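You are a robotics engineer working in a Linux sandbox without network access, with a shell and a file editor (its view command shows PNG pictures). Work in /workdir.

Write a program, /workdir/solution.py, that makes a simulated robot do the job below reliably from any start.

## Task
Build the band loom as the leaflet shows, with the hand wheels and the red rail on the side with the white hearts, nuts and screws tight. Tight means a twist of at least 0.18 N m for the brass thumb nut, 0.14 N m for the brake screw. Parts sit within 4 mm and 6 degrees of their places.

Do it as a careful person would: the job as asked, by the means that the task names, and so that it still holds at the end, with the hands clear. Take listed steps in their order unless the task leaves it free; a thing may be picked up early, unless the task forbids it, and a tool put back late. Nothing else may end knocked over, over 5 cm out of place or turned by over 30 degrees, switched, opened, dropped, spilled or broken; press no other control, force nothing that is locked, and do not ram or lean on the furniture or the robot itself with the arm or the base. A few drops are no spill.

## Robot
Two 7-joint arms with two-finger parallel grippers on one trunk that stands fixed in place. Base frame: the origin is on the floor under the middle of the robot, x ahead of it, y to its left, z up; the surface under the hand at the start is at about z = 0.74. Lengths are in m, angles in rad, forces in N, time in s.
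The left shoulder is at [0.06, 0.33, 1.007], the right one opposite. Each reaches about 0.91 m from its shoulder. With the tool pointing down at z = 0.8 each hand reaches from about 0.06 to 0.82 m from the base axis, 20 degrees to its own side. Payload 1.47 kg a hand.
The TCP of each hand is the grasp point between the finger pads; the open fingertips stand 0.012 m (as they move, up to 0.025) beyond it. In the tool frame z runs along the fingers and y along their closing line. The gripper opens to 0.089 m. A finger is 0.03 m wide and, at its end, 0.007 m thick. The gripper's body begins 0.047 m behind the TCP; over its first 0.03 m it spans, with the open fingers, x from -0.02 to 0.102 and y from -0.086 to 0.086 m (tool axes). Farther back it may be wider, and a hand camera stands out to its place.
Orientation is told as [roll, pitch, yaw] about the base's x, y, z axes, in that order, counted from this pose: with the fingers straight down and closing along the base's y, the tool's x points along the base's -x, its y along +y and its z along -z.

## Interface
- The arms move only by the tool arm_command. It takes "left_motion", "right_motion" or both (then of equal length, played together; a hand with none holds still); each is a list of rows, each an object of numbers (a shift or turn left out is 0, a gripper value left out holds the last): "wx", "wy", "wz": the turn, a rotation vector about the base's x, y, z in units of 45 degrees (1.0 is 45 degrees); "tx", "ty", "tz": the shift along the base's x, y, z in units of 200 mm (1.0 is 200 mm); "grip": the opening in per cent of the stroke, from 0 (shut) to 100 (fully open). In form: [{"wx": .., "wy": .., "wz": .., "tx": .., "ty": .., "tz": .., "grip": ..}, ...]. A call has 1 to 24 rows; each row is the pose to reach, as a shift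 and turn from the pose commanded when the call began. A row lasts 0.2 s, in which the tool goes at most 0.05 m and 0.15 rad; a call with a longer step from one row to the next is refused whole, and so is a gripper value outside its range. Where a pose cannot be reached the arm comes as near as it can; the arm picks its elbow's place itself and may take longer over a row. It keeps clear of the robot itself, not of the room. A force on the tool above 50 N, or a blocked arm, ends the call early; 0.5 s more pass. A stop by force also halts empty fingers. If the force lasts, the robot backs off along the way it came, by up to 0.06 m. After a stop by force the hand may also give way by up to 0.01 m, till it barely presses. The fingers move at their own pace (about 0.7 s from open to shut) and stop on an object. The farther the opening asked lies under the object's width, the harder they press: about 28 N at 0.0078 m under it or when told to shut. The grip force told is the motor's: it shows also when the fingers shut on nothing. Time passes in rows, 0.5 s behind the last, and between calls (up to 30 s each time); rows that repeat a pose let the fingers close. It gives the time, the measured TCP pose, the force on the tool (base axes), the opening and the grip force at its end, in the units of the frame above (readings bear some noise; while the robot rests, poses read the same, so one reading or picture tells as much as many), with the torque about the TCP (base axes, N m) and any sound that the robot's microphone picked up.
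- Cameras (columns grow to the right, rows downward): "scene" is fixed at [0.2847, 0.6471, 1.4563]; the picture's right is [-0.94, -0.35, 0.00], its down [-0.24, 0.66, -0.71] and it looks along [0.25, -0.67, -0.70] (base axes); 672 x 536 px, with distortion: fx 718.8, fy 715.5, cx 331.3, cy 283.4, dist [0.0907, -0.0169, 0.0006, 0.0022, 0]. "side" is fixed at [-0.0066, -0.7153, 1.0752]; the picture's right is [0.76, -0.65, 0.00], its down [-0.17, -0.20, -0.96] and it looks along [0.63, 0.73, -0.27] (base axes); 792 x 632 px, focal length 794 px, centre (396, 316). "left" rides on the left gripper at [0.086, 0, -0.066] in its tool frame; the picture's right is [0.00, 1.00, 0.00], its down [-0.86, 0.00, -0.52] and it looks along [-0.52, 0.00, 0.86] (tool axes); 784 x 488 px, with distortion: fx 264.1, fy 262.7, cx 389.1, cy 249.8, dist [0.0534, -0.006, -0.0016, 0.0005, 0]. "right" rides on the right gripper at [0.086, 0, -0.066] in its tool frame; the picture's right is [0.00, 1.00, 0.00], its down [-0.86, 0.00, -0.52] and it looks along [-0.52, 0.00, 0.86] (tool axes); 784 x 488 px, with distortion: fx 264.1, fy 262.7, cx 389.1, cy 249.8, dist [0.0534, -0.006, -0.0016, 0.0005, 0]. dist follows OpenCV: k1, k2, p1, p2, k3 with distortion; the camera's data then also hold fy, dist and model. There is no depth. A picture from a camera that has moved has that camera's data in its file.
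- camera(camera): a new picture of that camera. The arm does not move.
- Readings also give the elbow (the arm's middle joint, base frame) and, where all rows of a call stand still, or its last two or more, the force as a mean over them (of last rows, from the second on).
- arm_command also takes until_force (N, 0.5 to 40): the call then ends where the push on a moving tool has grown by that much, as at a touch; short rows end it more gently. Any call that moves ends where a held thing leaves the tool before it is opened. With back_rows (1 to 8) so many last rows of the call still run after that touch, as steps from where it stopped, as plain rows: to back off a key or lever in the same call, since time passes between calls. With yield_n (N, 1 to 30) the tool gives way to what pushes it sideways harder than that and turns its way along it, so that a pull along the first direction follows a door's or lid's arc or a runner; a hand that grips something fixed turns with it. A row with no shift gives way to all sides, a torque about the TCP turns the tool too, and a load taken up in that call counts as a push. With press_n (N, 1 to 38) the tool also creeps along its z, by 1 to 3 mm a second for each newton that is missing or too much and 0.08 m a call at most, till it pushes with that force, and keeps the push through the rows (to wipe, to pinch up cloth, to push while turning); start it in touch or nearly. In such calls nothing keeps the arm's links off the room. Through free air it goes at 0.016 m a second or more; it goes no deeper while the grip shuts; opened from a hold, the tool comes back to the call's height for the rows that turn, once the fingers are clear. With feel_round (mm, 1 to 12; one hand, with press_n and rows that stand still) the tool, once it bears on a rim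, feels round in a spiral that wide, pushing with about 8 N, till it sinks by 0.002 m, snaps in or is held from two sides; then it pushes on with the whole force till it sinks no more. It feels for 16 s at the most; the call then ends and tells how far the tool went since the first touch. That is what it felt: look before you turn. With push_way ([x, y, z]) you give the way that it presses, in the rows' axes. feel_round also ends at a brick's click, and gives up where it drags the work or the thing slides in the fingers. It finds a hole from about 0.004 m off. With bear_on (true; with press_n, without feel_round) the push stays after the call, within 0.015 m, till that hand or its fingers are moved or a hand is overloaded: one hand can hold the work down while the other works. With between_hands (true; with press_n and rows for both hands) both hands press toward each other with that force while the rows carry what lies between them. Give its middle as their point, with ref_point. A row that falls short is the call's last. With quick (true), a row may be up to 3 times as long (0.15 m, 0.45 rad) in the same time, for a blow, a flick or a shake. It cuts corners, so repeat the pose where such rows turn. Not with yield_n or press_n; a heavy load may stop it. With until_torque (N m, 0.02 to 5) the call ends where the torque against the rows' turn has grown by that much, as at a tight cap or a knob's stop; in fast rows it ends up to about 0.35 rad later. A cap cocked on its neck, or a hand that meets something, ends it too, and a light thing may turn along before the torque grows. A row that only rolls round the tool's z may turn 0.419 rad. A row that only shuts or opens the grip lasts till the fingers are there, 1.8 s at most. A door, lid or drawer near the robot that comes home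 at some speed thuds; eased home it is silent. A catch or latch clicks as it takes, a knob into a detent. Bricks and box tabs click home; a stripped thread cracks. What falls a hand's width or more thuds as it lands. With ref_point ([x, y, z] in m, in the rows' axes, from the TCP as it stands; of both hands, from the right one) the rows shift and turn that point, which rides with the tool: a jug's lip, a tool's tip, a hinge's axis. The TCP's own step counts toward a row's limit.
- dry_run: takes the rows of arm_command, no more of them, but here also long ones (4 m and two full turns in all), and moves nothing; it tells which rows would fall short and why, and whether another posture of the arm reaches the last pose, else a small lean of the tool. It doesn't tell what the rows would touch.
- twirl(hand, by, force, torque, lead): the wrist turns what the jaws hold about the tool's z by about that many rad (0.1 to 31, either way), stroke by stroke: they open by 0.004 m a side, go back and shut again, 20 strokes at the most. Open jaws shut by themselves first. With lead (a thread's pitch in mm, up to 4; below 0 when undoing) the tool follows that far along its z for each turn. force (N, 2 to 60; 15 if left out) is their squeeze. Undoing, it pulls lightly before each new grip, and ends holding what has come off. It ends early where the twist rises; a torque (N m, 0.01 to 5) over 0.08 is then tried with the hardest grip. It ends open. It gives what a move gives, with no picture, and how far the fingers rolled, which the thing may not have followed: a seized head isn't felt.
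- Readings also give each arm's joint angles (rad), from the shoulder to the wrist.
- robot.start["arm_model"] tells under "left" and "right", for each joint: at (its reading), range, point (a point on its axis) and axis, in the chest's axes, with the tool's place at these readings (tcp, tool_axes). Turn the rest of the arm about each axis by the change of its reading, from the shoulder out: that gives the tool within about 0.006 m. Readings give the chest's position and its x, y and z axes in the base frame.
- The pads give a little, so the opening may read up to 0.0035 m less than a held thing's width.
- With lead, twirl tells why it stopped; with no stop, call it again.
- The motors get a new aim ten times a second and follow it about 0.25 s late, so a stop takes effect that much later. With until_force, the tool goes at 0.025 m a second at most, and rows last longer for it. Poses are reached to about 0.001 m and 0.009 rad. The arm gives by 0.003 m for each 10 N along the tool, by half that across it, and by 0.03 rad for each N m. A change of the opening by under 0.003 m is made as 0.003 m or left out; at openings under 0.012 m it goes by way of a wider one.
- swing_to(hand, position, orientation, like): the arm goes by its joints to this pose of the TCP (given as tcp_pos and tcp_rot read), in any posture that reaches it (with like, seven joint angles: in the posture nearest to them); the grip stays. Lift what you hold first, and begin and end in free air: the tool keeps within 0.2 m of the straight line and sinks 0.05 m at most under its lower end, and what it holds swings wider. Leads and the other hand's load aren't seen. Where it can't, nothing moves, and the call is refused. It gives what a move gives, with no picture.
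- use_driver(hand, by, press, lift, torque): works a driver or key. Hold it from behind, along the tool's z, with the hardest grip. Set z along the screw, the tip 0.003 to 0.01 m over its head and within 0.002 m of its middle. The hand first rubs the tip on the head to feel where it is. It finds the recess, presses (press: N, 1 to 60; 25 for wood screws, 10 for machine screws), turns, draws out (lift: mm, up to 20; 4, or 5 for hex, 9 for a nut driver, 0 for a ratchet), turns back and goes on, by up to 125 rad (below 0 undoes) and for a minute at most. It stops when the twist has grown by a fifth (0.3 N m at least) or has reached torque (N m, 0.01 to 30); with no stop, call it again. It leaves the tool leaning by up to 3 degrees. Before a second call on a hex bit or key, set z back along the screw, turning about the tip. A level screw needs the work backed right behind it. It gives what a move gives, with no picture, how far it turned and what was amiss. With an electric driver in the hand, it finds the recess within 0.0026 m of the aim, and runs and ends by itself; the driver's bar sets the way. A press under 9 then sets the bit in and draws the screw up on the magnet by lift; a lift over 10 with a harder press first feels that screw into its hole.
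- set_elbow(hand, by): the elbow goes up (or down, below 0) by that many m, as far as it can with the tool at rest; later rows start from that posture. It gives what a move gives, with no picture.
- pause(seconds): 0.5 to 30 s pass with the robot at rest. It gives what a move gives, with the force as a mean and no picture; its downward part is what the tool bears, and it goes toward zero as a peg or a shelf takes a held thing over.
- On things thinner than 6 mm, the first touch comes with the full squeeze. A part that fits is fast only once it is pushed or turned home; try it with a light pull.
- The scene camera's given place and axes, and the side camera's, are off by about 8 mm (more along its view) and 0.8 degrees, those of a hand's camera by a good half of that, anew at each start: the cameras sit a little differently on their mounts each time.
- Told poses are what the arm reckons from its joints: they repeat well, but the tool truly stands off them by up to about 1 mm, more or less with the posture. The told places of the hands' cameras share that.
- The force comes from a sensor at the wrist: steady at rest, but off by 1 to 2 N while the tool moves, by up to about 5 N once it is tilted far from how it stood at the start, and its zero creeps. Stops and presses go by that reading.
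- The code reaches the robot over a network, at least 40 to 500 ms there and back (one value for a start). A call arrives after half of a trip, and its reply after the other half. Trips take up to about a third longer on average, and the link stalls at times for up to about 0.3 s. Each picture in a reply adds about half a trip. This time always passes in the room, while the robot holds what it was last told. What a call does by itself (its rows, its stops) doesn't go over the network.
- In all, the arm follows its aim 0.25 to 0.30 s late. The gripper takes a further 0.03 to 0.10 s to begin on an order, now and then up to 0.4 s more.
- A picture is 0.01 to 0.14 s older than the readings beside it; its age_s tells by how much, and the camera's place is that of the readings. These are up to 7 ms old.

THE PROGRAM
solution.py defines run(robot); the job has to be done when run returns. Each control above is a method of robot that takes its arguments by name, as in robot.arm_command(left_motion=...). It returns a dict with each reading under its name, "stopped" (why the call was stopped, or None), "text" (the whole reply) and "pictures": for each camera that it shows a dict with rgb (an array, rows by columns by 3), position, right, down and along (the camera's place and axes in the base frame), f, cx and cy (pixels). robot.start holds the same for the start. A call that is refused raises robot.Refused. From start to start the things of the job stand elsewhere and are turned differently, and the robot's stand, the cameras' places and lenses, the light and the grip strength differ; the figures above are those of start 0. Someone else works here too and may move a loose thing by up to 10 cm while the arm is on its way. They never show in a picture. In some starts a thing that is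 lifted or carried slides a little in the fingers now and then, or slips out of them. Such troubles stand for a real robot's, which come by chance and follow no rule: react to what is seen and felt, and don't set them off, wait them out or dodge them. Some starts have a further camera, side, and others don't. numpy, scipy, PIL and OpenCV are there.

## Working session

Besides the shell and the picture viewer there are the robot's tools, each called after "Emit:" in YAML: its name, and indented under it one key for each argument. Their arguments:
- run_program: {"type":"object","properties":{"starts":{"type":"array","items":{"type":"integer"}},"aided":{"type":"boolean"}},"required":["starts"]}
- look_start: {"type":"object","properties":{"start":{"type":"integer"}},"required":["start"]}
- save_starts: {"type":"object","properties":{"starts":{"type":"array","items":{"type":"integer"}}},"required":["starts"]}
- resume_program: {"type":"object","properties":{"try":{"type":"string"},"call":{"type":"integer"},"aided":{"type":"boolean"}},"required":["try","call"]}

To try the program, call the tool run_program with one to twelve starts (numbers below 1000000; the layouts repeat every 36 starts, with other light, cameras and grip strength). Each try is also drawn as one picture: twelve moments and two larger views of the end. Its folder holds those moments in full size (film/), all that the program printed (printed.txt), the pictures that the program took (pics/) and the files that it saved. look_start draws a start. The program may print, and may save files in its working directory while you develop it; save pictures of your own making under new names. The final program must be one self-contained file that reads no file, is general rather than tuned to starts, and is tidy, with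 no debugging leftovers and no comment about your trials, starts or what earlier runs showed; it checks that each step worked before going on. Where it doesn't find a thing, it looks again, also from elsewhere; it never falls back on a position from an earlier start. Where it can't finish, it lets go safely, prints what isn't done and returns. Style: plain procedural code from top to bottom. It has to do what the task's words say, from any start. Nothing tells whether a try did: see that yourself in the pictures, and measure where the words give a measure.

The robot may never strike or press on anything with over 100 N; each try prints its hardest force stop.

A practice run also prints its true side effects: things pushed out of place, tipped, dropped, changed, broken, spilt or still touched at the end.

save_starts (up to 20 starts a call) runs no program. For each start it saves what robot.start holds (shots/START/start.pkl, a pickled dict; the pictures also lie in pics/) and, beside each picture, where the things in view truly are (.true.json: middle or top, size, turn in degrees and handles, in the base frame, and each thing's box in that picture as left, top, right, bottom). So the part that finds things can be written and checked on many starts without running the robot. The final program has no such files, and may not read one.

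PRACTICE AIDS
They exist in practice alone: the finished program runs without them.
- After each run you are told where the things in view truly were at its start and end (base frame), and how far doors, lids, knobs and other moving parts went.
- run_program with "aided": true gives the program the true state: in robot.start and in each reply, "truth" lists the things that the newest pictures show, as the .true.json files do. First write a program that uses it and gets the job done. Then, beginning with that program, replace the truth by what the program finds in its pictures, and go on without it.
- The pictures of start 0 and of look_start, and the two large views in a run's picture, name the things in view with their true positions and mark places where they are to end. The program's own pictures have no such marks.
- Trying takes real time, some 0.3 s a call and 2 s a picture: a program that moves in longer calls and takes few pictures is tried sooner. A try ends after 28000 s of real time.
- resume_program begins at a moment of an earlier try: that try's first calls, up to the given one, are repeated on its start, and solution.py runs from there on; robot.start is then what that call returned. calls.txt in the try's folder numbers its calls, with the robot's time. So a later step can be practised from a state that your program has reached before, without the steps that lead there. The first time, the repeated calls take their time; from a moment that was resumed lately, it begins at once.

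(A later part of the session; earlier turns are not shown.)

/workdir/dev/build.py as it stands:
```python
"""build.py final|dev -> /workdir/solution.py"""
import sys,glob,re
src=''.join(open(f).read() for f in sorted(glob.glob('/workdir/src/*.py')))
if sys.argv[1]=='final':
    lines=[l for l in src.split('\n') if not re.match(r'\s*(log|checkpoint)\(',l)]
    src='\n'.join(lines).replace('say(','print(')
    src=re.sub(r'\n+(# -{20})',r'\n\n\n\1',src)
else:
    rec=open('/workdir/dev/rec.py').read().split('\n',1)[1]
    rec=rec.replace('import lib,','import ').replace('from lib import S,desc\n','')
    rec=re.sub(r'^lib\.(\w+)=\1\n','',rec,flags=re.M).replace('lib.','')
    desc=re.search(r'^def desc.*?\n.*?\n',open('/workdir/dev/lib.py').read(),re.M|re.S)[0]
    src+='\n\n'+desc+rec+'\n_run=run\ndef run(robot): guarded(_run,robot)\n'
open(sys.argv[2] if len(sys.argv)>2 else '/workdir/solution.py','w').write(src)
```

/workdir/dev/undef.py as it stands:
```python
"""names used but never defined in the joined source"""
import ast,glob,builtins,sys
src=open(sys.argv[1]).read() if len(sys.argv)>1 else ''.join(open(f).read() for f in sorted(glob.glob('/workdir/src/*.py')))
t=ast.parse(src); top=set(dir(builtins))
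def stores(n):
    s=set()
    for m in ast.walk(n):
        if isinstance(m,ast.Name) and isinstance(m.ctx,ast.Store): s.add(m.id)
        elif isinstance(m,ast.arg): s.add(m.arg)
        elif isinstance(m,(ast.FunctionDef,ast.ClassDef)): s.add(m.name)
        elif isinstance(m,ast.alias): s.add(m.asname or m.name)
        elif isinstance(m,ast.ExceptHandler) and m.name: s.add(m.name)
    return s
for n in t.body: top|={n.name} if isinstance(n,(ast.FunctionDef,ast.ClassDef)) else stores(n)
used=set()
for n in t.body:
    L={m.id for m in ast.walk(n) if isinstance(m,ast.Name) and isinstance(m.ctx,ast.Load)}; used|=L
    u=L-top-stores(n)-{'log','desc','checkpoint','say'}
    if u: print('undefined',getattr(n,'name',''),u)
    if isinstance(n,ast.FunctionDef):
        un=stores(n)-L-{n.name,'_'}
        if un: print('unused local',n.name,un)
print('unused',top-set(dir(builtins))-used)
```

```bash
cd /workdir; cp solution.py dev/solution_stress036.py; diff -rq src dev/src_b036; python3 dev/build.py final; python3 dev/undef.py; awk 'length>120' solution.py | wc -l; wc -l solution.py; grep -n "log(\|checkpoint\|truth\|open(" solution.py | head; cp solution.py dev/final_b037.py; ls -lt runs | head -5; ls -lt . | head -20
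```

```text
unused {'run'}
0
2205 solution.py
total 640
drwxr-xr-x 4 agent agent 4096 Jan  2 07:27 036_start4058
drwxr-xr-x 4 agent agent 4096 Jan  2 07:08 036_start4037
drwxr-xr-x 4 agent agent 4096 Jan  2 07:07 036_start4067
drwxr-xr-x 4 agent agent 4096 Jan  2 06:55 036_start4064
total 140
drwxr-xr-x  10 agent agent   4096 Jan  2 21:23 dev
-rw-r--r--   1 agent agent 111990 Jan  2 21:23 solution.py
drwxr-xr-x 162 agent agent   4096 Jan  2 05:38 runs
drwxr-xr-x   2 agent agent   4096 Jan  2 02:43 __pycache__
drwxr-xr-x   2 agent agent   4096 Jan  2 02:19 pics
drwxr-xr-x   2 agent agent   4096 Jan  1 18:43 src
drwxr-xr-x  42 agent agent   4096 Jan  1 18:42 shots
drwxr-xr-x   3 agent agent   4096 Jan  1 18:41 start0
```

Emit:
look_start:
  start: 0

```text
time: 0.0
left_tcp_pos: [0.4519, 0.1017, 1.0068]
left_tcp_rot: [-0.002, -0.002, 0.0]
left_contact_force: [0.0, 0.0, 0.0]
left_wrist_torque: [0.0, 0.0, 0.0]
left_finger_gap: 0.0888
left_grasp_force: 0.0
left_joint angles: [0.476, -0.08, 0.049, 2.014, 0.005, 1.204, -2.618]
left_elbow: [0.085, 0.3138, 1.3029]
right_tcp_pos: [0.4445, -0.219, 1.0776]
right_tcp_rot: [-0.002, 0.002, 0.0]
right_contact_force: [0.0, 0.0, 0.0]
right_wrist_torque: [0.0, 0.0, 0.0]
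right_finger_gap: 0.0888
right_grasp_force: 0.1
right_joint angles: [1.714, -0.709, -1.009, 1.957, -0.583, 1.609, -2.328]
right_elbow: [0.128, -0.4921, 1.2481]
chest position: [0.0001, -0.0001, 1.007]
chest axes: [[1.0, -0.0004, 0.0], [0.0004, 1.0, 0.0], [0.0, 0.0, 1.0]]
pictures: runs/037_start0/pics/000_scene.png, runs/037_start0/pics/000_right.png, runs/037_start0/pics/000_left.png, runs/037_start0/pics/000_side.png
```

```bash
cd /workdir; ls runs/036_start4064 | head -20; grep -n "" runs/036_start4064/log.txt | sed -n '1,400p' | grep -n "#5[6-9][0-9]\|#6[0-4][0-9]" | cut -c1-220 | head -120
```

```text
calls.txt
film
film.png
log.txt
pics
printed.txt
rec.bin
solution.py
state1001.pkl
state1024.pkl
state1049.pkl
state1066.pkl
state1090.pkl
state1102.pkl
state1115.pkl
state1135.pkl
state1147.pkl
state1171.pkl
state1189.pkl
state1205.pkl
```

```bash
cd /workdir; cat src/c_arm.py
```

```text
# ---------------------------------------------------------------- the arms

def arm_poses(hand, joints):
    """Tool poses, joint places and joint axes for rows of joint angles."""
    arm = S["arms"][hand]
    R, t = np.tile(np.eye(3), (len(joints), 1, 1)), np.tile(S["chest"], (len(joints), 1))
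    places, axes = [], []
    for axis, point, angle in zip(unit(np.array(arm["axis"])), np.array(arm["point"]), (joints - arm["at"]).T):
        places.append(R @ point + t)
        axes.append(R @ axis)
        K = np.cross(np.eye(3), axis)
        R = R @ (np.eye(3) + np.sin(angle)[:, None, None] * K + (1 - np.cos(angle))[:, None, None] * K @ K)
        t = places[-1] - R @ point
    return pose(R @ arm["tcp"] + t, R @ np.array(arm["tool_axes"]).T), np.stack(places, 1), np.stack(axes, 1)


def shoulder(hand):
    return S["chest"] + S["arms"][hand]["point"][0]


def solve_arm(hand, T):
    """Elbow-up joint angles that come nearest to each tool pose, and by how much they miss it."""
    sense = np.sign(S["arms"][hand]["axis"][0][2])
    wrist = T[:, :3, 3] - 0.15 * T[:, :3, 2] - shoulder(hand)
    bearing = np.arctan2(wrist[:, 1], wrist[:, 0])
    joints = np.tile([0, 0.2, 0, 1.8, 0, 1.2, 0], (len(T), 1))
    joints[:, 0] = sense * bearing
    joints[:, 6] = sense * (bearing - np.arctan2(-T[:, 0, 1], T[:, 1, 1]) + np.pi)
    low, high = np.array([[-2.8, -1.2, 0, 0.64, -1.9, 0.25, -9], [2.8, 1.6, 0, 3.0, 1.9, 2.8, 9]])
    for _ in range(14):
        now, places, axes = arm_poses(hand, joints)
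        error = np.c_[T[:, :3, 3] - now[:, :3, 3], 0.15 * np.cross(now[:, :3, :3], T[:, :3, :3], axis=1).sum(2)]
        J = np.concatenate([np.cross(axes, now[:, None, :3, 3] - places), 0.3 * axes], 2)
        pull = (J @ error[..., None])[..., 0]
        J[((joints <= low) & (pull <= 0)) | ((joints >= high) & (pull >= 0))] = 0
        step = (J @ np.linalg.solve(np.swapaxes(J, 1, 2) @ J + 2e-4 * np.eye(6), error[..., None]))[..., 0]
        joints = np.clip(joints + step / np.maximum(np.abs(step).max(1, keepdims=True) / 0.5, 1), low, high)
    joints[:, 6] = (joints[:, 6] + np.pi) % (2 * np.pi) - np.pi
    return joints, length(error) + (np.einsum("nij,nij->n", now[:, :3, :3], T[:, :3, :3]) < 2)


def in_reach(hand, T):
    """Joint angles for tool poses, and which of them are reached with room to spare at the wrist."""
    joints, miss = solve_arm(hand, T)
    return joints, (miss < 1 * MM) & (np.abs(joints[:, 6]) < 2.75)


def other_hand(hand):
    return HANDS[1 - HANDS.index(hand)]


def arm_room(hand, joints, around):
    """The free room of the forearm among things, and of the wrist in front of the other arm."""
    places = arm_poses(hand, joints)[1]
    along = places[:, 4] - places[:, 3]
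    side = unit(np.cross(Z, along) + 1e-6)
    frames = pose(places[:, 3] + along / 2, np.stack([unit(along), side, np.cross(unit(along), side)], 2))
    halves = np.c_[length(along) / 2 + 0.06, np.tile([0.085, 0.065], (len(joints), 1))]
    apart = length(places[:, 4:, :2] - shoulder(other_hand(hand))[:2]).min(1)
    return np.minimum(gaps((frames, halves), around), apart - 0.235)


def obstacles(without=()):
    """The boxes of the robot's columns and of all things, the lost ones where they were last."""
    skipped = list(without) + list(S["held"].values())
    placed = [(t["kind"], t.get("last") if t["pose"] is None else t["pose"]) for t in S["things"]
              if t["kind"] != "mat" and not any(t is other for other in skipped)]
    parts = [placed_boxes(S["models"][kind], T) for kind, T in placed if T is not None]
    parts += [placed_boxes(solid([(-75, 75, -75, 75, -270, 70)]), pose(shoulder(hand))) for hand in HANDS]
    return np.concatenate([p[0] for p in parts]), np.concatenate([p[1] for p in parts])


def floors():
    parts = [placed_boxes(solid([(-2000, 2000, -2000, 2000, -200, 0)]), pose(TABLE_Z * Z))]
    parts += [placed_boxes(S["models"]["mat"], t["pose"]) for t in every("mat")]
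    return np.concatenate([p[0] for p in parts]), np.concatenate([p[1] for p in parts])


def hand_room(T, gap, around, far=0.03):
    """The least free room of the hand at tool poses; the fingers may come closer to things than its body."""
    boxes = placed_boxes(hand_model(gap), T)
    spare = np.where(np.arange(boxes[0].shape[-3]) < 4, 0, 3 * MM)
    to_floor = gaps(boxes, floors(), 0.008) - 2 * spare
    return np.minimum(gaps(boxes, around, far) - spare, np.where(to_floor > 1 * MM, 1, to_floor - 1 * MM)).min(-1)


def every(kind):
    return [t for t in S["things"] if t["kind"] == kind and t["pose"] is not None]


def joint_state(hand):
    """The told tool pose, and how it shifts and turns with each joint."""
    reading = S["reading"]
    R = Rotation.from_euler("xyz", reading[hand + "_tcp_rot"]).as_matrix()
    T = pose(reading[hand + "_tcp_pos"], R @ TOOL_AT_ZERO)
    _, places, axes = arm_poses(hand, np.array([reading[hand + "_joint angles"]]))
    return T, np.c_[np.cross(axes[0], T[:3, 3] - places[0]), axes[0]].T


def tool_pose(hand):
    told, levers = joint_state(hand)
    return nudged(told, levers @ S["zero"][hand])


def finger_gap(hand):
    return S["reading"][hand + "_finger_gap"]


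def contact_force(hand):
    return np.array(S["reading"][hand + "_contact_force"])


def command(control, **arguments):
    """Calls one of the robot's controls and keeps its readings."""
    reply = getattr(S["robot"], control)(**arguments)
    if "left_tcp_pos" in reply:
        S["reading"] = reply
    return reply


def rows_from(start, poses):
    steps = [step_between(start, T) / np.repeat([0.2, np.pi / 4], 3) for T in poses]
    return [dict(zip(("tx", "ty", "tz", "wx", "wy", "wz"), map(float, step))) for step in steps]


def move(hand, goals, gap=None, pace=1.0, rest=0, **options):
    """Moves in straight lines through the goals; tells why the move was stopped, if it was."""
    path, last = [], tool_pose(hand)
    for goal in np.reshape(goals, (-1, 4, 4)):
        step = step_between(last, goal)
        n = int(max(length(step[:3]) / 0.046, length(step[3:]) / 0.14) / pace) + 1
        path += [nudged(last, step * (k + 1) / n) for k in range(n)]
        last = goal
    path += [last] * rest
    for first in range(0, len(path), 20):
        start, some = tool_pose(hand), path[first:first + 20]
        if first:
            some.insert(0, path[first - 1])
        rows = rows_from(start, some)
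        if gap is not None:
            rows = [dict(row, grip=float(np.clip(100 * gap / FULL_GAP, 0, 100))) for row in rows]
        stopped = command("arm_command", **{hand + "_motion": rows}, **options)["stopped"]
        held, miss = S["held"][hand], step_between(some[-1], tool_pose(hand))
        if held and finger_gap(hand) < max(held["width"] - 5 * MM, held["width"] / 2):
            T = tool_pose(hand) @ held["in_hand"]
            T[2, 3] = ground_under(T[:3, 3]) + lowest(S["models"][held["kind"]], T[:3, :3])
            S["held"][hand], held["last"] = None, T
            raise Trouble(f"the {held['kind']} slipped out of the fingers")
        if stopped or length(miss[:3]) > 6 * MM or length(miss[3:]) > 0.04:
            return stopped or "fell short"
    return None


def grip(hand, gap):
    move(hand, tool_pose(hand), gap=gap)


def natural_joints(hand):
    """The arm's joint angles with the elbow up, at the pose it has."""
    joints = solve_arm(hand, tool_pose(hand)[None])[0][0]
    joints[6] += 2 * np.pi * np.round((S["reading"][hand + "_joint angles"][6] - joints[6]) / (2 * np.pi))
    return joints


def swing(hand, T):
    """Goes to a pose in free air and takes up the elbow-up posture there."""
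    command("swing_to", hand=hand, position=T[:3, 3].tolist(), like=solve_arm(hand, T[None])[0][0].tolist(),
            orientation=Rotation.from_matrix(T[:3, :3] @ TOOL_AT_ZERO).as_euler("xyz").tolist())


def path_room(hand, path, gap, around):
    """The free room of a hand, and of what it holds, at each tool pose."""
    held = S["held"][hand]
    room = np.minimum(hand_room(path, gap, around), gaps(placed_boxes(hand_model(gap), path), floors()).min(1))
    if held:
        boxes = placed_boxes(S["models"][held["kind"]], path @ held["in_hand"])
        room = np.minimum(room, np.minimum(gaps(boxes, around), gaps(boxes, floors())).min(1))
    return room


def sagged(hand, path, gap, around):
    """A path lowered as far as it stays free, so that a part that slips has not far to fall."""
    held, drops = S["held"][hand], np.arange(0, 0.2, 0.01)
    tools = shifted(path, -np.outer(drops[1:], Z)[:, None]).reshape(-1, 4, 4)
    bottoms = [T[:, 2, 3] - lowest(model, T[:, :3, :3])
               for model, T in ((hand_model(gap), tools), (S["models"][held["kind"]], tools @ held["in_hand"]))]
    free = np.min(bottoms, 0) > (CRUISE_Z if loose(every("notched post") + every("grooved post")) else SKIM_Z)
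    if not free.any():
        return path
    joints, reached = in_reach(hand, tools[free])
    room = np.minimum(path_room(hand, tools[free], gap, around), arm_room(hand, joints, around))
    free[free] = reached & (room > 0.025)
    least = path[:, 2, 3] - drops[free.reshape(-1, len(path)).cumprod(0).sum(0)]
    least[[0, -1]] = path[[0, -1], 2, 3]
    ramps = (least - length(path[:, None, :2, 3] - path[:, :2, 3])).max(1)
    return shifted(path, np.outer(np.minimum(ramps - path[:, 2, 3], 0), Z))


def free_path(hand, goal, gap):
    """The lowest free path to the goal: up, across by the joints, and down."""
    start, held = tool_pose(hand), S["held"][hand]
    around = obstacles()
    first, last = natural_joints(hand), solve_arm(hand, goal[None])[0][0]
    best, under = (-1, None), 0.03
    if held:
        ends = np.array([start, goal]) @ held["in_hand"]
        bottoms = ends[:, 2, 3] - lowest(S["models"][held["kind"]], ends[:, :3, :3])
        under = max(under, start[2, 3] - bottoms[0], goal[2, 3] - bottoms[1])
    heights = CRUISE_Z + under + np.array([0, 0.03, 0.06, 0.09, 0.12, 0.16, 0.2, 0.26])
    for height in [0] * int(length(goal[:2, 3] - start[:2, 3]) < 0.04) + list(heights):
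        raised = np.array([shifted(T, Z * max(height - T[2, 3], 0)) for T in (start, goal)])
        knots = [first, *solve_arm(hand, raised)[0], last]
        knots[1][6] += 2 * np.pi * np.round((first[6] - knots[1][6]) / (2 * np.pi))
        knots[2][6] += 2 * np.pi * np.round((last[6] - knots[2][6]) / (2 * np.pi))
        legs = [a + (b - a) * np.linspace(0, 1, int(np.abs(b - a).max() / 0.025) + 2)[1:, None]
                for a, b in zip(knots, knots[1:])]
        joints = np.vstack(legs)
        path = arm_poses(hand, joints)[0]
        room = np.minimum(path_room(hand, path, gap, around), arm_room(hand, joints, around))
        from_ends = np.minimum(length(path[:, :2, 3] - start[:2, 3]), length(path[:, :2, 3] - goal[:2, 3]))
        need = np.clip(min(room[0], room[-1]) - 2 * MM + from_ends / 3, -1, 0.018)
        if (room - need).min() > best[0]:
            best = ((room - need).min(), path)
        if best[0] >= 0:
            break
    if best[0] < -8 * MM:
        raise Blocked("no free path")
    kept, path = [start], sagged(hand, best[1], gap, around) if held else best[1]
    for T, following in zip(path, path[1:]):
        step = step_between(kept[-1], following)
        bend = unit(T[:3, 3] - kept[-1][:3, 3]) @ unit(following[:3, 3] - T[:3, 3])
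        if length(step[:3]) > 0.045 or length(step[3:]) > 0.135 or (bend < 0.8 and length(step[:3]) > 0.015):
            kept.append(T)
    return np.array(kept[1:] + [goal])


def park_pose(hand):
    side = np.sign(shoulder(hand)[1])
    return pose((0.33, side * 0.52, 1.06), turn(Z, 180 + side * 35) @ TOOL_AT_ZERO)


def park(hand):
    if length(tool_pose(hand)[:3, 3] - park_pose(hand)[:3, 3]) > 0.02:
        cross(hand, park_pose(hand), None, 0)


def travel(hand, goal, gap=None, rest=1):
    """Takes the hand to a pose through free air, with the other hand out of the way."""
    park(other_hand(hand))
    cross(hand, goal, gap, rest)


def make_room(hand):
    """Draws a hand that has got stuck away from the other arm, if nothing is in the way."""
    here = tool_pose(hand)
    away = unit((here[:3, 3] - shoulder(other_hand(hand))) * [1, 1, 0])
    path = shifted(here, np.outer([0.015, 0.03, 0.045], away))
    if path_room(hand, path, finger_gap(hand), obstacles()).min() > 5 * MM:
        move(hand, path[-1])


def cross(hand, goal, gap, rest):
    """Goes to a pose along a free path; where the hand or its load comes down on something, it lifts off again."""
    unloaded = contact_force(hand)
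    for attempt in range(3):
        if attempt == 2:
            make_room(hand)
        sag = arm_poses(hand, natural_joints(hand)[None])[1][0, 3, 2] - S["reading"][hand + "_elbow"][2]
        if sag > 0.04:
            command("set_elbow", hand=hand, by=float(sag))
        path = free_path(hand, goal, max(finger_gap(hand), gap or 0))
        stopped = move(hand, path, gap=gap, rest=rest)
        if stopped and (contact_force(hand) - unloaded)[2] > 4:
            move(hand, shifted(tool_pose(hand), 0.03 * Z), pace=0.3)
            raise Trouble(f"the {hand} hand came down on something")
        if stopped != "fell short":
            break
    if stopped:
        raise (Blocked if stopped == "fell short" else Trouble)(f"the {hand} hand was stopped on its way: {stopped}")
```

```bash
cd /workdir; cat src/g_plan.py; cat dev/stress.py; cat dev/z5.py
```

```text
# ---------------------------------------------------------------- planning grips

def grips_of(kind):
    """Tool poses in a thing's frame, the widths there, and costs that are low for a broad hold near the middle."""
    model = S["models"][kind]
    if "grips" not in model:
        across, back = (a.ravel() * MM for a in np.meshgrid(np.arange(-14.5, 15), np.arange(1.5, 25)))
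        found = []
        for axis, width, points, insets in GRIPS[kind]:
            width, reach, rows = width * MM, tip_reach(width * MM), []
            by_faces = model["round"] and axis[2] == 1
            under = width / 2 - (1.2 if by_faces else 0.5) * MM
            pads = [np.c_[across, np.full(across.shape, side * under), reach - back] for side in (-1, 1)]
            R = turn_onto(Y, axis) @ turn(Y, [0] if by_faces else np.arange(0, 360, 15))[:, None] @ turn(Z, [0, 180])
            R = R.reshape(-1, 3, 3)
            asides = (0, -0.01, 0.01, -0.02, 0.02)[:5 if by_faces else 3 if model["size"] < 0.06 else 1]
            for point, inset, aside in itertools.product(np.array(points) * MM, np.array(insets) * MM, asides):
                tools = pose(point - R @ [aside, 0, reach - inset], R)
                room = gaps(placed_boxes(hand_model(width + PLAY), tools), placed_boxes(model, np.eye(4))).min(1)
                rows += [(T, min(inside(model, apply(T, pad)).sum() for pad in pads), length(point), aside)
                         for T in tools[room > (2 if model["round"] else 4) * MM]]
            broadest = min(max(row[1] for row in rows), 250)
            for T, area, offset, aside in rows:
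                if area > 0.15 * broadest:
                    cost = 0.25 * broadest / min(area, broadest) + offset * (4 + 50 * offset) + 50 * abs(aside)
                    found.append((T, width, cost, aside == 0))
        model["grips"] = dict(zip(("tools", "widths", "costs", "centred"), map(np.array, zip(*found))))
    return model["grips"]


def variants(model, T):
    """The poses that are as good for a thing as this one."""
    if not model["round"]:
        return T @ pose(R=model["swaps"])
    level = unit(np.cross(Z, T[:3, 2])) if abs(T[2, 2]) < 0.9999 else Y
    R = np.stack([np.cross(level, T[:3, 2]), level, T[:3, 2]], 1)
    return pose(T[:3, 3], (R @ model["swaps"][:, None] @ turn(Z, np.arange(0, 360, 15))).reshape(-1, 3, 3))


def aligned(model, T, goal):
    """The pose that is as good as the goal and needs the least turn from T."""
    options = goal[:3, :3] @ model["swaps"]
    if model["round"]:
        options = [turn_onto(T[:3, 2], R[:, 2]) @ T[:3, :3] for R in options]
    return pose(goal[:3, 3], max(options, key=lambda R: np.trace(R.T @ T[:3, :3])))


def backed(T, distance):
    return shifted(T, -distance * T[..., :3, 2])


def efforts(tools, width, play, rise, around):
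    """For both hands, what it costs to work at each tool pose: coming along the fingers, closing and going up."""
    costs, gap = np.full((2, len(tools)), np.inf), width + play
    ok = np.flatnonzero((tools[:, 2, 2] < -0.38) & (np.abs(tools[:, 2, 1]) < 0.72))
    room = np.full(len(tools), 0.008)
    for back, up in ((0, 0), (APPROACH / 2, 0), (APPROACH, 0), (0, rise / 2), (0, rise)):
        if len(ok):
            room[ok] = np.minimum(room[ok], hand_room(shifted(backed(tools[ok], back), up * Z), gap, around, 0.011))
            ok = ok[room[ok] > 0.6 * MM]
    ok = ok[gaps(placed_boxes(solid(finger_boxes(width)[:2]), tools[ok]), around, 1 * MM).min(1) > 0]
    for k, hand in enumerate(HANDS):
        near = ok[length(tools[ok, :3, 3] - 0.25 * tools[ok, :3, 2] - shoulder(hand)) < 0.8]
        if len(near):
            poses = np.concatenate([tools[near], backed(tools[near], APPROACH), shifted(tools[near], rise * Z)])
            joints, reached = in_reach(hand, poses)
            reached &= arm_room(hand, joints, around) > 0.01
            joints, reached = joints.reshape(3, -1, 7), reached.reshape(3, -1).all(0)
            strain = 0.02 * joints[0, :, 6] ** 2 + 0.1 * joints[0, :, 4] ** 2
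            strain += 2 * np.maximum(0.9 - joints[..., 3].min(0), 0)
            slant = 2.5 * (1 + tools[near, 2, 2]) + 1.5 * np.abs(tools[near, 2, 1])
            costs[k, near] = np.where(reached, strain + slant + 120 * (0.008 - room[near]), np.inf)
        for T in (T for failed, T in S["failed"] if failed == hand):
            costs[k] += 1.5 * (length(tools[:, :3, 3] - T[:3, 3]) < 0.02) * (
                np.einsum("nij,ij->n", tools[:, :3, :3], T[:3, :3]) > 2.8)
    return costs


def holds(kind, spot, around, grips, wanted, play, leans=(0,)):
    """For both hands and each wanted grip: the least cost and the tool pose of holding a thing at a spot.

    A thing may lean about its x in the closing fingers, at a cost.
    """
    poses = np.array([variants(S["models"][kind], spot_pose(spot) @ pose(R=turn(X, lean))) for lean in leans])
    tools = poses.reshape(-1, 1, 4, 4) @ grips["tools"]
    costs = np.full((2,) + tools.shape[:2], np.inf)
    for width in np.unique(grips["widths"][wanted]):
        some = wanted & (grips["widths"] == width)
        costs[:, :, some] = efforts(tools[:, some].reshape(-1, 4, 4), width, play, spot["depth"] + HOVER,
                                    around).reshape(2, len(tools), -1)
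    costs += np.repeat(np.abs(leans) / 12, poses.shape[1])[:, None]
    return costs.min(1), tools[costs.argmin(1), np.arange(len(wanted))]


def make_spot(on, at, depth=0, **details):
    """A place for a part, given in the frame of the thing it is on; depth is how far the part goes down into it."""
    return dict(on=on, at=at, depth=depth, **details)


def spot_pose(spot):
    return spot["on"]["pose"] @ spot["at"]


def depth_of(thing):
    """How far a thing has to rise to be free of what it may be in or on."""
    return max([0.018] + [seat["depth"] for seat in empty_seats(thing["kind"])
                          if length(spot_pose(seat)[:2, 3] - thing["pose"][:2, 3]) < 0.01])


def stopovers(thing, around):
    """Free spots at three places on the mat where a thing can be put down to be gripped anew or by the other hand."""
    model, mat = S["models"][thing["kind"]], every("mat")[0]
    points = lattice((-0.15, -0.39, 0), (0.15, 0.39, 0), 0.015)
    frames = mat["pose"] @ pose(points + 0.03 * Z)
    room = gaps((frames, np.tile([1e-3, 1e-3, 0.03], (len(points), 1))), around, 0.08)
    reach = np.max([length(frames[:, :2, 3] - shoulder(hand)[:2]) for hand in HANDS], 0)
    worth = np.minimum(room, 0.065) - 0.15 * np.abs(reach - 0.58) - 9 * (room < min(model["radius"], 0.025) + 0.008)
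    turns = [turn(Z, np.arange(0, 360, 45)) @ turn_onto(up, Z) for up in model["steady"]]
    R = np.array([r @ flip for R in turns for r in R[distinct(model, R, 10)]
                  for flip in model["flips"][:1 + model["footed"]]])
    places = []
    for _ in range(40):
        point = points[np.argmax(worth)]
        poses = pose(point + np.outer(lowest(model, R), Z), R)
        free = gaps(placed_boxes(model, mat["pose"] @ poses), around).min(1) > 0.01
        spots = [make_spot(mat, T) for T in poses[free]
                 if covers("mat", apply(mat["pose"] @ T, model["body"]), -0.01).all()]
        worth = worth - 0.05 * (length(points - point) < (0.12 if spots else 0.02))
        places += [spots] * bool(spots)
        if len(places) == 3:
            break
    return sum(places, [])


def cradle_spots(thing, around):
    """A rail is rolled over by way of a free cradle, in whose slots it rests on one of its long edges."""
    model, mat, spots = S["models"][thing["kind"]], every("mat")[0], []
    for cradle, side, (roll, edge) in itertools.product(every("cradle"), (-1, 1), ((45, -3), (135, 9))):
        R = turn(X, side * roll)
        T = cradle["pose"] @ pose(MM * (11.4 * Z - R @ [0, -9 * side, edge]), R)
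        if "rail" in thing["kind"] and gaps(placed_boxes(model, shifted(T, 0.012 * Z)), around).min() > 0:
            spots.append(make_spot(mat, inverse(mat["pose"]) @ T))
    return spots


def tipping_spots(thing, spots):
    """A nut on its head is let go just over the mat and nearly on its rim, onto which it then tips."""
    return [make_spot(spot["on"], shifted(spot["at"] @ pose(R=turn(Y, -14)), 5 * MM * Z)) for spot in spots
            if thing["kind"] == "nut" and thing["pose"][2, 2] < -0.9 and spot["at"][2, 0] > 0.99]


def route(thing, goal, hops, play):
    """The cheapest way of a thing to its goal in so many moves at the most: its cost and its first move."""
    kind, around, grips = thing["kind"], obstacles([thing]), grips_of(thing["kind"])
    wanted = grips["centred"] | (play < PLAY)
    spots = [goal, make_spot(thing, np.eye(4), depth_of(thing))]
    options = [holds(kind, goal, around, grips, wanted, play),
               holds(kind, spots[1], around, grips, wanted, play, (0, -10, 10, -18, 18) if "rail" in kind else (0,))]
    wanted = (grips["centred"] & (hops > 2)) | np.isfinite(options[0][0]).any(0) | np.isfinite(options[1][0]).any(0)
    if hops > 1 and np.isfinite(options[1][0]).any():
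        free = stopovers(thing, around)
        spots += free + cradle_spots(thing, around) + tipping_spots(thing, free)
        options += [holds(kind, spot, around, grips, wanted, play) for spot in spots[2:]]
    costs = np.array([option[0] + grips["costs"] / 2 for option in options])
    moves = np.array([(costs + leaving).min((1, 2)) for leaving in costs]) + 1.2
    moves[:, 1] = np.inf
    remaining = np.r_[0, np.full(len(spots) - 1, np.inf)]
    for _ in range(hops - 1):
        remaining = np.minimum(remaining, (moves + remaining).min(1))
    stop = np.argmin(moves[1] + remaining)
    k, g = np.unravel_index(np.argmin(costs[1] + costs[stop]), costs.shape[1:])
    return dict(cost=moves[1, stop] + remaining[stop], thing=thing, spot=spots[stop], hand=HANDS[k], play=play,
                grip=grips["tools"][g], width=grips["widths"][g], take=options[1][1][k, g], put=options[stop][1][k, g])


def plan(things, goal):
    """The next move for one of the things, the one that gets to the goal most easily if any gets there at once."""
    best = min((route(thing, goal, 1, PLAY) for thing in things), key=lambda way: way["cost"])
    for thing, (hops, play, good) in itertools.product(things, ((2, PLAY, 3.3), (6, PLAY / 2, 9))):
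        if best["cost"] > (good if thing is things[0] else 99):
            best = min(best, route(thing, goal, hops, play), key=lambda way: way["cost"])
    return best


def any_grip(thing):
    """The easiest way to pick a part up, never mind how it can then be set down."""
    grips, spot = grips_of(thing["kind"]), make_spot(thing, np.eye(4), depth_of(thing))
    costs, tools = holds(thing["kind"], spot, obstacles([thing]), grips, grips["widths"] > 0, PLAY / 2)
    k, g = np.unravel_index(np.argmin(costs + grips["costs"]), costs.shape)
    return dict(cost=costs[k, g], thing=thing, hand=HANDS[k], play=PLAY / 2, grip=grips["tools"][g],
                width=grips["widths"][g], take=tools[k, g])


def touches(model, T, heading):
    """Poses of the shut fingers from which to move a part along a heading, their costs, and which are on its top.

    They stand behind it, or on top of it if it rolls or lies on something smoother than the mat.
    """
    fingers, middle = finger_model(0), apply(T, model["body"].mean(0))
    leans = np.concatenate([turn(X, [0, -25, 25]), turn(Y, [25, -25, -45, -62])])[:, None] @ turn(Z, [0, 90, 180, 270])
    R, ground = heading @ leans.reshape(-1, 3, 3) @ TOOL_AT_ZERO, ground_under(middle)
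    aims = np.vstack([[*middle[:2], ground], apply(T, model["body"][:10])])
    aims[:, 2] = np.maximum(aims[:, 2] - 6 * MM, ground + 3 * MM)
    tools = pose(aims[:, None] - tip_reach(0) * R[:, :, 2] * [1, 1, 0] + np.outer(lowest(fingers, R), Z), R)
    aside = np.abs((aims - middle) @ heading[:, 1]) / model["radius"]
    options = [(-heading[:, 0], 4 * aside + 20 * (aims[:, 2] - ground))]
    if ground != MAT_Z or (model["round"] and abs(T[2, 2]) < 0.7):
        options.append((Z, 1 + 30 * length((aims - middle)[:, :2])))
    found = []
    for way, costs in options:
        steps = shifted(tools, np.arange(0, model["radius"] + 0.03, 2 * MM)[:, None, None, None] * way)
        room = gaps(placed_boxes(fingers, steps), placed_boxes(model, T))
        touching = (room[1:].min(3) > 1 * MM) & (room[:-1, ..., :4].min(3) <= 1 * MM)
        found += [(steps[k + 1, i, j], costs[i], way is Z) for k, i, j in np.argwhere(touching)]
    return map(np.array, zip(*found))


def way_out(thing):
    """The best push that takes a part from where there is no room for a grip into the open.

    Where no push gets it that far, a long one that goes on from the last one is best.  A short push may also
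    go against something, along which the part then has to slide.
    """
    kind, T, around = thing["kind"], thing["last"], obstacles([thing])
    model, grips, ways = S["models"][kind], grips_of(kind), []
    ground, along = ground_under(T[:3, 3]), max(T[:2, :3].T * (model["high"] - model["low"])[:, None], key=length)
    tall, onward = tops_of(around)[0][:, 2] > ground + 4 * MM, unit(thing.get("pushed", np.zeros(3)))
    for heading in turn(Z, np.degrees(np.arctan2(along[1], along[0])) + np.arange(0, 360, 22.5)):
        tools, own, on_top = touches(model, T, heading)
        shifts, costs = np.outer(np.arange(11), 0.01 * heading[:, 0]), np.zeros((2, len(tools)))
        room = gaps(placed_boxes(model, shifted(T, shifts)), (around[0][tall], around[1][tall])).min(1)
        jams = np.maximum.accumulate(np.clip(room[0] - 2 * MM, -7 * MM, -2 * MM) - room).clip(0)
        for n, shift in enumerate(shifts):
            free = np.isfinite(costs).any(0)
            if not free.any() or (n > 2 and jams[n]) or ground_under(T[:3, 3] + 1.3 * shift) != ground:
                break
            costs[:, free] = np.maximum(costs[:, free], efforts(shifted(tools[free], shift), 0, 0, HOVER, around))
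            k, g = np.unravel_index(np.argmin(costs + own), costs.shape)
            if n in (2, 4, 7, 10) and np.isfinite(costs[k, g]):
                end = make_spot(dict(pose=shifted(T, shift)), np.eye(4), 0.018)
                choice = np.isfinite(holds(kind, end, around, grips, grips["centred"], PLAY)[0]).sum()
                worth = np.log1p(choice) + 2 - 0.15 * n if choice else 0.1 * n + onward @ heading[:, 0]
                worth += 30 * room[n] - 150 * jams[n] - (costs[k, g] + own[g]) / 2
                ways.append(dict(worth=worth, hand=HANDS[k], tool=tools[g], on_top=on_top[g], shift=shift))
    if not ways:
        raise Blocked(f"there is no room to grip the {kind} or to push it")
    return max(ways, key=lambda way: way["worth"])

# practice harness: drops by opening the fingers
import os
RNG=np.random.default_rng(int.from_bytes(os.urandom(4),'little')); DROPS={}
CHANCE={'notched post':(0.06,1),'grooved post':(0.1,1),'warp beam':(0.25,1),'cloth beam':(0.25,1),'red rail':(0.3,1),'blue rail':(0.3,1),'washer':(0.4,2),'nut':(0.4,2),'screw':(0.3,2),'heddle':(0.9,3)}
_logged=command; CARRY=[False]; BEGUN={}
def command(control,**k):
    h='left' if 'left_motion' in k else 'right'; held=S['held'][h]; rows=k.get(h+'_motion')
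    if CARRY[0] and held and rows and len(rows)>=5 and len(k)==1 and max(np.hypot(r['tx'],r['ty']) for r in rows)>0.2:
        p,most=CHANCE[held['kind']]
        if DROPS.get(held['kind'],0)<most and RNG.random()<p:
            DROPS[held['kind']]=DROPS.get(held['kind'],0)+1; i=int(RNG.integers(1,len(rows)))
            log('DROP',held['kind'],i,len(rows)); BEGUN.clear()
            for seat in S['seats']: seat['mishaps']=0
            _logged(control,**{h+'_motion':rows[:i]+[dict(rows[i],grip=min(100,100*(held['width']+0.014)/FULL_GAP))]})
            r=_logged(control,**{h+'_motion':[dict(grip=0)]})
            t=S['robot'].camera(camera='scene').get('truth') or []; NC[0]+=1
            log('FELL',[(q['centre'],q.get('tilt'),q.get('yaw')) for q in t if held['kind'].split()[-1] in q['name']],'base',desc(every('base')[0]['pose']))
            return r
    return _logged(control,**k)
_line_up=line_up
def line_up(way,doubt):
    CARRY[0]='take' in way
    try: return _line_up(way,doubt)
    finally: CARRY[0]=False
def fasten(seat): seat['tight']=True
class Stuck(Exception): pass
_recover=recover
def recover():
    if undone() and S['reading']['time']-BEGUN.setdefault(id(undone()[0]),S['reading']['time'])>800: raise Stuck('too long')
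    _recover()
_build=build
def build():
    while undone():
        try: return _build()
        except (Trouble,Stuck) as e:
            seat=undone()[0]; print('FAILED',seat['kind'],round(S['reading']['time']),e); log('FAILED',seat['kind'],e)
            if seat['kind'] not in('washer','nut','screw'): raise
            clear_hands(); gone=[seat]+[q for q in S['seats'] if seat['kind']=='washer' and q['kind']=='nut' and q['at'][0,3]==seat['at'][0,3]]
            S['seats']=[q for q in S['seats'] if not any(q is g for g in gone)]; S['things']=known(); BEGUN.clear()
_clear=clear_hands
def clear_hands(): print('drops',DROPS); _clear()
"""z5 RUN name: truth of a thing over the pictures, when it changes"""
from lib import *
R=records(sys.argv[1]); last={}
for i,r in enumerate(R):
    for t in r['truth'] or []:
        if not any(w in t['name'] for w in sys.argv[2:]): continue
        key=(t['name'],tuple(np.round(np.array(t['centre'])/0.004).astype(int)))
        if key not in last: print(i,'call',r['call'],t['name'],t['centre'],t.get('yaw'),t.get('tilt'))
        last[key]=1
```

```bash
cd /workdir; wc runs/036_start4064/log.txt; grep -n "104\|DROP\|FELL\|TROUBLE\|PLAN\|found again" runs/036_start4064/log.txt | cut -c1-200 | sed -n 1,110p
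```

```text
  2194  32504 193331 runs/036_start4064/log.txt
75:[ 746   97] PLAN notched post left 1.6 final
99:[ 813  161] PLAN notched post left 1.5 final
129:[ 879  199] PLAN notched post left 5.3 stop
148:[ 920  228] PLAN notched post right 3.7 final
155:[ 936  248] #104 arm_c r n=16 {'until_force': 4} p=[389.8, -299.1, 782.3] r=[0, -30, 90] F=[-0.1, -0.4, -0.4] gap=46.3 q357=[-0.0, 0.8, 0.7] 
187:[1023  284] PLAN notched post left 3.7 stop
196:[1040  307] #134 arm_c l n=1  p=[827.1, 430.2, 800.5] r=[0, -30, -13] F=[-0.3, 0.1, 0.1] gap=32.1 q357=[0.2, 0.1, 2.6] 
197:[1043  309] #135 arm_c l n=3 {'until_force': 7} p=[827.4, 430.1, 830.5] r=[0, -30, -13] F=[-0.1, 0.2, -0.5] gap=32.1 q357=[0.2, 0.1, 2.6] 
209:[1069  324] PLAN notched post left 1.5 final
241:[1126  358] PLAN grooved post left 1.7 final
251:[1148  377] DROP grooved post 2 7
254:[1154  380] FELL [([0.493, 0.139, 0.79], 0, -90.0), ([0.492, -0.081, 0.79], 0, -90.0), ([0.628, -0.081, 0.79], 0, 90.0), ([0.628, 0.139, 0.79], 0, 90.0), ([0.667, 0.028, 0.776], 90, 180.0), ([0.76
255:[1154  380] TROUBLE the grooved post slipped out of the fingers
281:[1195  417] found again grooved post [667.7, 27.7, 776.7] yaw -0.4 tilt 89.8 0.69 False loose
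283:[1195  417] PLAN grooved post left 1.9 final
310:[1290  472] PLAN grooved post left 8.3 stop
332:[1345  507] PLAN grooved post left 4.8 stop
351:[1384  537] PLAN grooved post left 1.6 final
378:[1469  584] PLAN warp beam right 1.5 final
387:[1488  602] DROP warp beam 3 16
391:[1493  605] FELL [([0.585, -0.144, 0.768], 90, -89.0), ([0.562, -0.265, 0.77], 90, -90.0)] base [560.8, 28.8, 772.0] yaw -0.3 tilt 0.0
392:[1493  605] TROUBLE the warp beam slipped out of the fingers
416:[1535  645] found again warp beam [592.1, -143.5, 768.5] yaw 0.3 tilt 90.0 0.69 False loose
418:[1537  645] PLAN warp beam right 3.5 final
441:[1592  680] PLAN cloth beam right 1.6 final
464:[1633  709] PLAN red rail right 1.8 final
509:[1745  762] PLAN blue rail left 2.3 final
536:[1799  802] PLAN washer left 1.7 final
544:[1810  814] DROP washer 10 18
547:[1816  819] FELL [([0.468, 0.419, 0.752], 0, 60.0), ([0.692, 0.156, 0.752], 0, 122.0)] base [560.6, 28.7, 772.0] yaw -0.3 tilt 0.0
548:[1816  819] TROUBLE the washer slipped out of the fingers
565:[1840  843] found again washer [692.3, 156.2, 752.4] yaw 0.4 tilt 0.0 0.72 False loose
567:[1841  843] PLAN washer left 1.7 final
576:[1855  857] TROUBLE the washer was not gripped as planned
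584:[1868  870] found again washer [391.0, 391.6, 751.8] yaw 3.2 tilt 0.0 0.82 False loose
586:[1870  870] PLAN washer left 1.7 final
595:[1888  888] DROP washer 3 8
598:[1891  891] FELL [([0.627, 0.071, 0.84], 0, -34.0), ([0.692, 0.156, 0.752], 0, 122.0)] base [560.8, 28.9, 772.0] yaw -0.3 tilt 0.0
599:[1891  891] TROUBLE the washer slipped out of the fingers
616:[1915  915] found again washer [627.3, 71.1, 839.9] yaw -0.7 tilt 0.0 0.74 False loose
618:[1916  915] PLAN washer left 1.6 final
641:[1967  945] PLAN washer left 1.7 final
660:[2013  977] #457 picture 104 left
664:[2015  977] PLAN nut left 1.5 final
672:[2031  991] DROP nut 17 18
676:[2040  997] FELL [([0.404, 0.3, 0.755], 0, -5.0), ([0.532, 0.026, 0.787], 115, -141.0)] base [560.7, 28.9, 772.0] yaw -0.4 tilt 0.0
677:[2040  997] TROUBLE the nut slipped out of the fingers
699:[2081 1031] found again nut [532.5, 25.6, 788.5] yaw 58.9 tilt 116.4 0.55 False loose
701:[2084 1031] PLAN nut left 1.5 final
702:[2092 1040] #485 arm_c l n=16  p=[405.8, 301.1, 831.0] r=[0, 0, 180] F=[-0.4, 0.3, -0.2] gap=40.5 q357=[-0.5, -0.1, 0.2] 
703:[2093 1040] #486 picture 115 left
704:[2093 1040] pick nut 0.65 [ 0.1 -0.4  0.  -0.  -0.   0. ] [405.2, 299.8, 755.0] yaw -1.7 tilt 0.0
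705:[2094 1041] #487 arm_c l n=2  p=[404.9, 299.7, 815.4] r=[0, 0, 180] F=[-0.4, 0.0, 0.0] gap=40.5 q357=[-0.5, -0.1, 0.2] 
706:[2096 1045] #488 arm_c l n=16 {'until_force': 4} p=[405.1, 300.0, 775.8] r=[0, 0, -180] F=[-0.5, 0.3, -0.2] gap=40.5 q357=[-0.5, 0.0, 0.1] 
707:[2099 1046] #489 arm_c l n=1  p=[405.0, 300.0, 775.8] r=[0, 0, -180] F=[-0.5, 0.2, 0.0] gap=26.0 q357=[-0.5, 0.0, 0.1] 
708:[2102 1048] #490 arm_c l n=3 {'until_force': 7} p=[405.3, 300.3, 804.9] r=[0, 0, -180] F=[-0.6, 0.4, -0.7] gap=26.0 q357=[-0.5, -0.1, 0.2] 
709:[2103 1048] DROP nut 11 18
712:[2111 1053] FELL [([0.634, 0.1, 0.779], 0, -158.0), ([0.534, 0.04, 0.779], 180, -116.0)] base [560.8, 29.0, 772.0] yaw -0.3 tilt 0.0
713:[2111 1053] TROUBLE the nut slipped out of the fingers
730:[2143 1077] found again nut [533.6, 39.6, 778.7] yaw 174.9 tilt 180.0 0.58 False loose
732:[2155 1077] TROUBLE no way to grip the nut was found
755:[2207 1124] found again nut [631.7, 98.3, 783.5] yaw -128.8 tilt 46.2 0.5 False loose
757:[2228 1124] PLAN nut right 12.0 stop
758:[2242 1147] #526 arm_c l n=20  p=[459.6, 471.3, 1042.3] r=[6, 4, 163] F=[-0.2, 0.2, -0.4] gap=88.8 q357=[-0.2, 0.1, -0.7] 
779:[2321 1181] PLAN nut right 9.2 stop
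796:[2369 1222] TROUBLE the nut needs a second look
803:[2384 1233] found again nut [403.1, -33.8, 761.1] yaw -43.0 tilt 90.0 0.56 False loose
805:[2390 1233] PLAN nut right 3.4 final
829:[2433 1264] TROUBLE no way to grip the nut was found
847:[2471 1302] found again nut [634.3, 98.9, 779.6] yaw -90.4 tilt 17.4 0.56 False loose
849:[2479 1302] TROUBLE no way to grip the nut was found
865:[2507 1330] found again nut [635.2, 100.2, 779.0] yaw -0.4 tilt 0.0 0.66 True loose
867:[2508 1330] PLAN nut left 2.3 final
891:[2600 1365] TROUBLE the washer does not show where it was
901:[2637 1381] #628 arm_c l n=11  p=[412.1, 129.3, 803.4] r=[-1, -1, 31] F=[-2.2, 0.4, 3.5] gap=17.2 q357=[0.8, -0.1, -2.0] stopped in row 11 (left hand): the force on the tool passed its limit at 10
902:[2637 1381]      ['stops so far: 1, the hardest at 104 N']
903:[2637 1381] TROUBLE the nut slipped out of the fingers
905:[2642 1384]      ['stops so far: 1, the hardest at 104 N']
908:[2646 1388]      ['stops so far: 1, the hardest at 104 N']
911:[2649 1392]      ['stops so far: 1, the hardest at 104 N']
915:[2658 1395]      ['stops so far: 1, the hardest at 104 N']
918:[2661 1399]      ['stops so far: 1, the hardest at 104 N']
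921:[2668 1403]      ['stops so far: 1, the hardest at 104 N']
924:[2676 1407]      ['stops so far: 1, the hardest at 104 N']
927:[2691 1412]      ['heard: thud', 'stops so far: 1, the hardest at 104 N']
930:[2700 1415]      ['stops so far: 1, the hardest at 104 N']
932:[2705 1416]      ['stops so far: 1, the hardest at 104 N']
933:[2705 1416] TROUBLE the left hand came down on something
935:[2710 1420]      ['stops so far: 1, the hardest at 104 N']
938:[2714 1424]      ['stops so far: 1, the hardest at 104 N']
941:[2718 1427]      ['stops so far: 1, the hardest at 104 N']
947:[2722 1430]      ['stops so far: 1, the hardest at 104 N']
950:[2726 1435]      ['stops so far: 1, the hardest at 104 N']
953:[2729 1438]      ['stops so far: 1, the hardest at 104 N']
955:[2733 1438] found again washer [380.0, 72.1, 840.6] yaw 2.1 tilt 0.0 0.68 False seated
957:[2735 1442]      ['stops so far: 1, the hardest at 104 N']
960:[2739 1446]      ['stops so far: 1, the hardest at 104 N']
963:[2742 1449]      ['stops so far: 1, the hardest at 104 N']
966:[2756 1455]      ['stops so far: 1, the hardest at 104 N']
969:[2760 1459]      ['stops so far: 1, the hardest at 104 N']
972:[2765 1464]      ['stops so far: 1, the hardest at 104 N']
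974:[2767 1468]      ['stops so far: 1, the hardest at 104 N']
976:[2773 1468] found again nut [356.7, 194.0, 754.5] yaw -15.0 tilt 142.8 0.55 False loose
978:[2795 1468] PLAN nut left 7.8 stop
980:[2805 1484]      ['stops so far: 1, the hardest at 104 N']
984:[2807 1485]      ['stops so far: 1, the hardest at 104 N']
986:[2810 1489]      ['stops so far: 1, the hardest at 104 N']
988:[2812 1490]      ['stops so far: 1, the hardest at 104 N']
990:[2815 1492]      ['stops so far: 1, the hardest at 104 N']
992:[2821 1496]      ['stops so far: 1, the hardest at 104 N']
```

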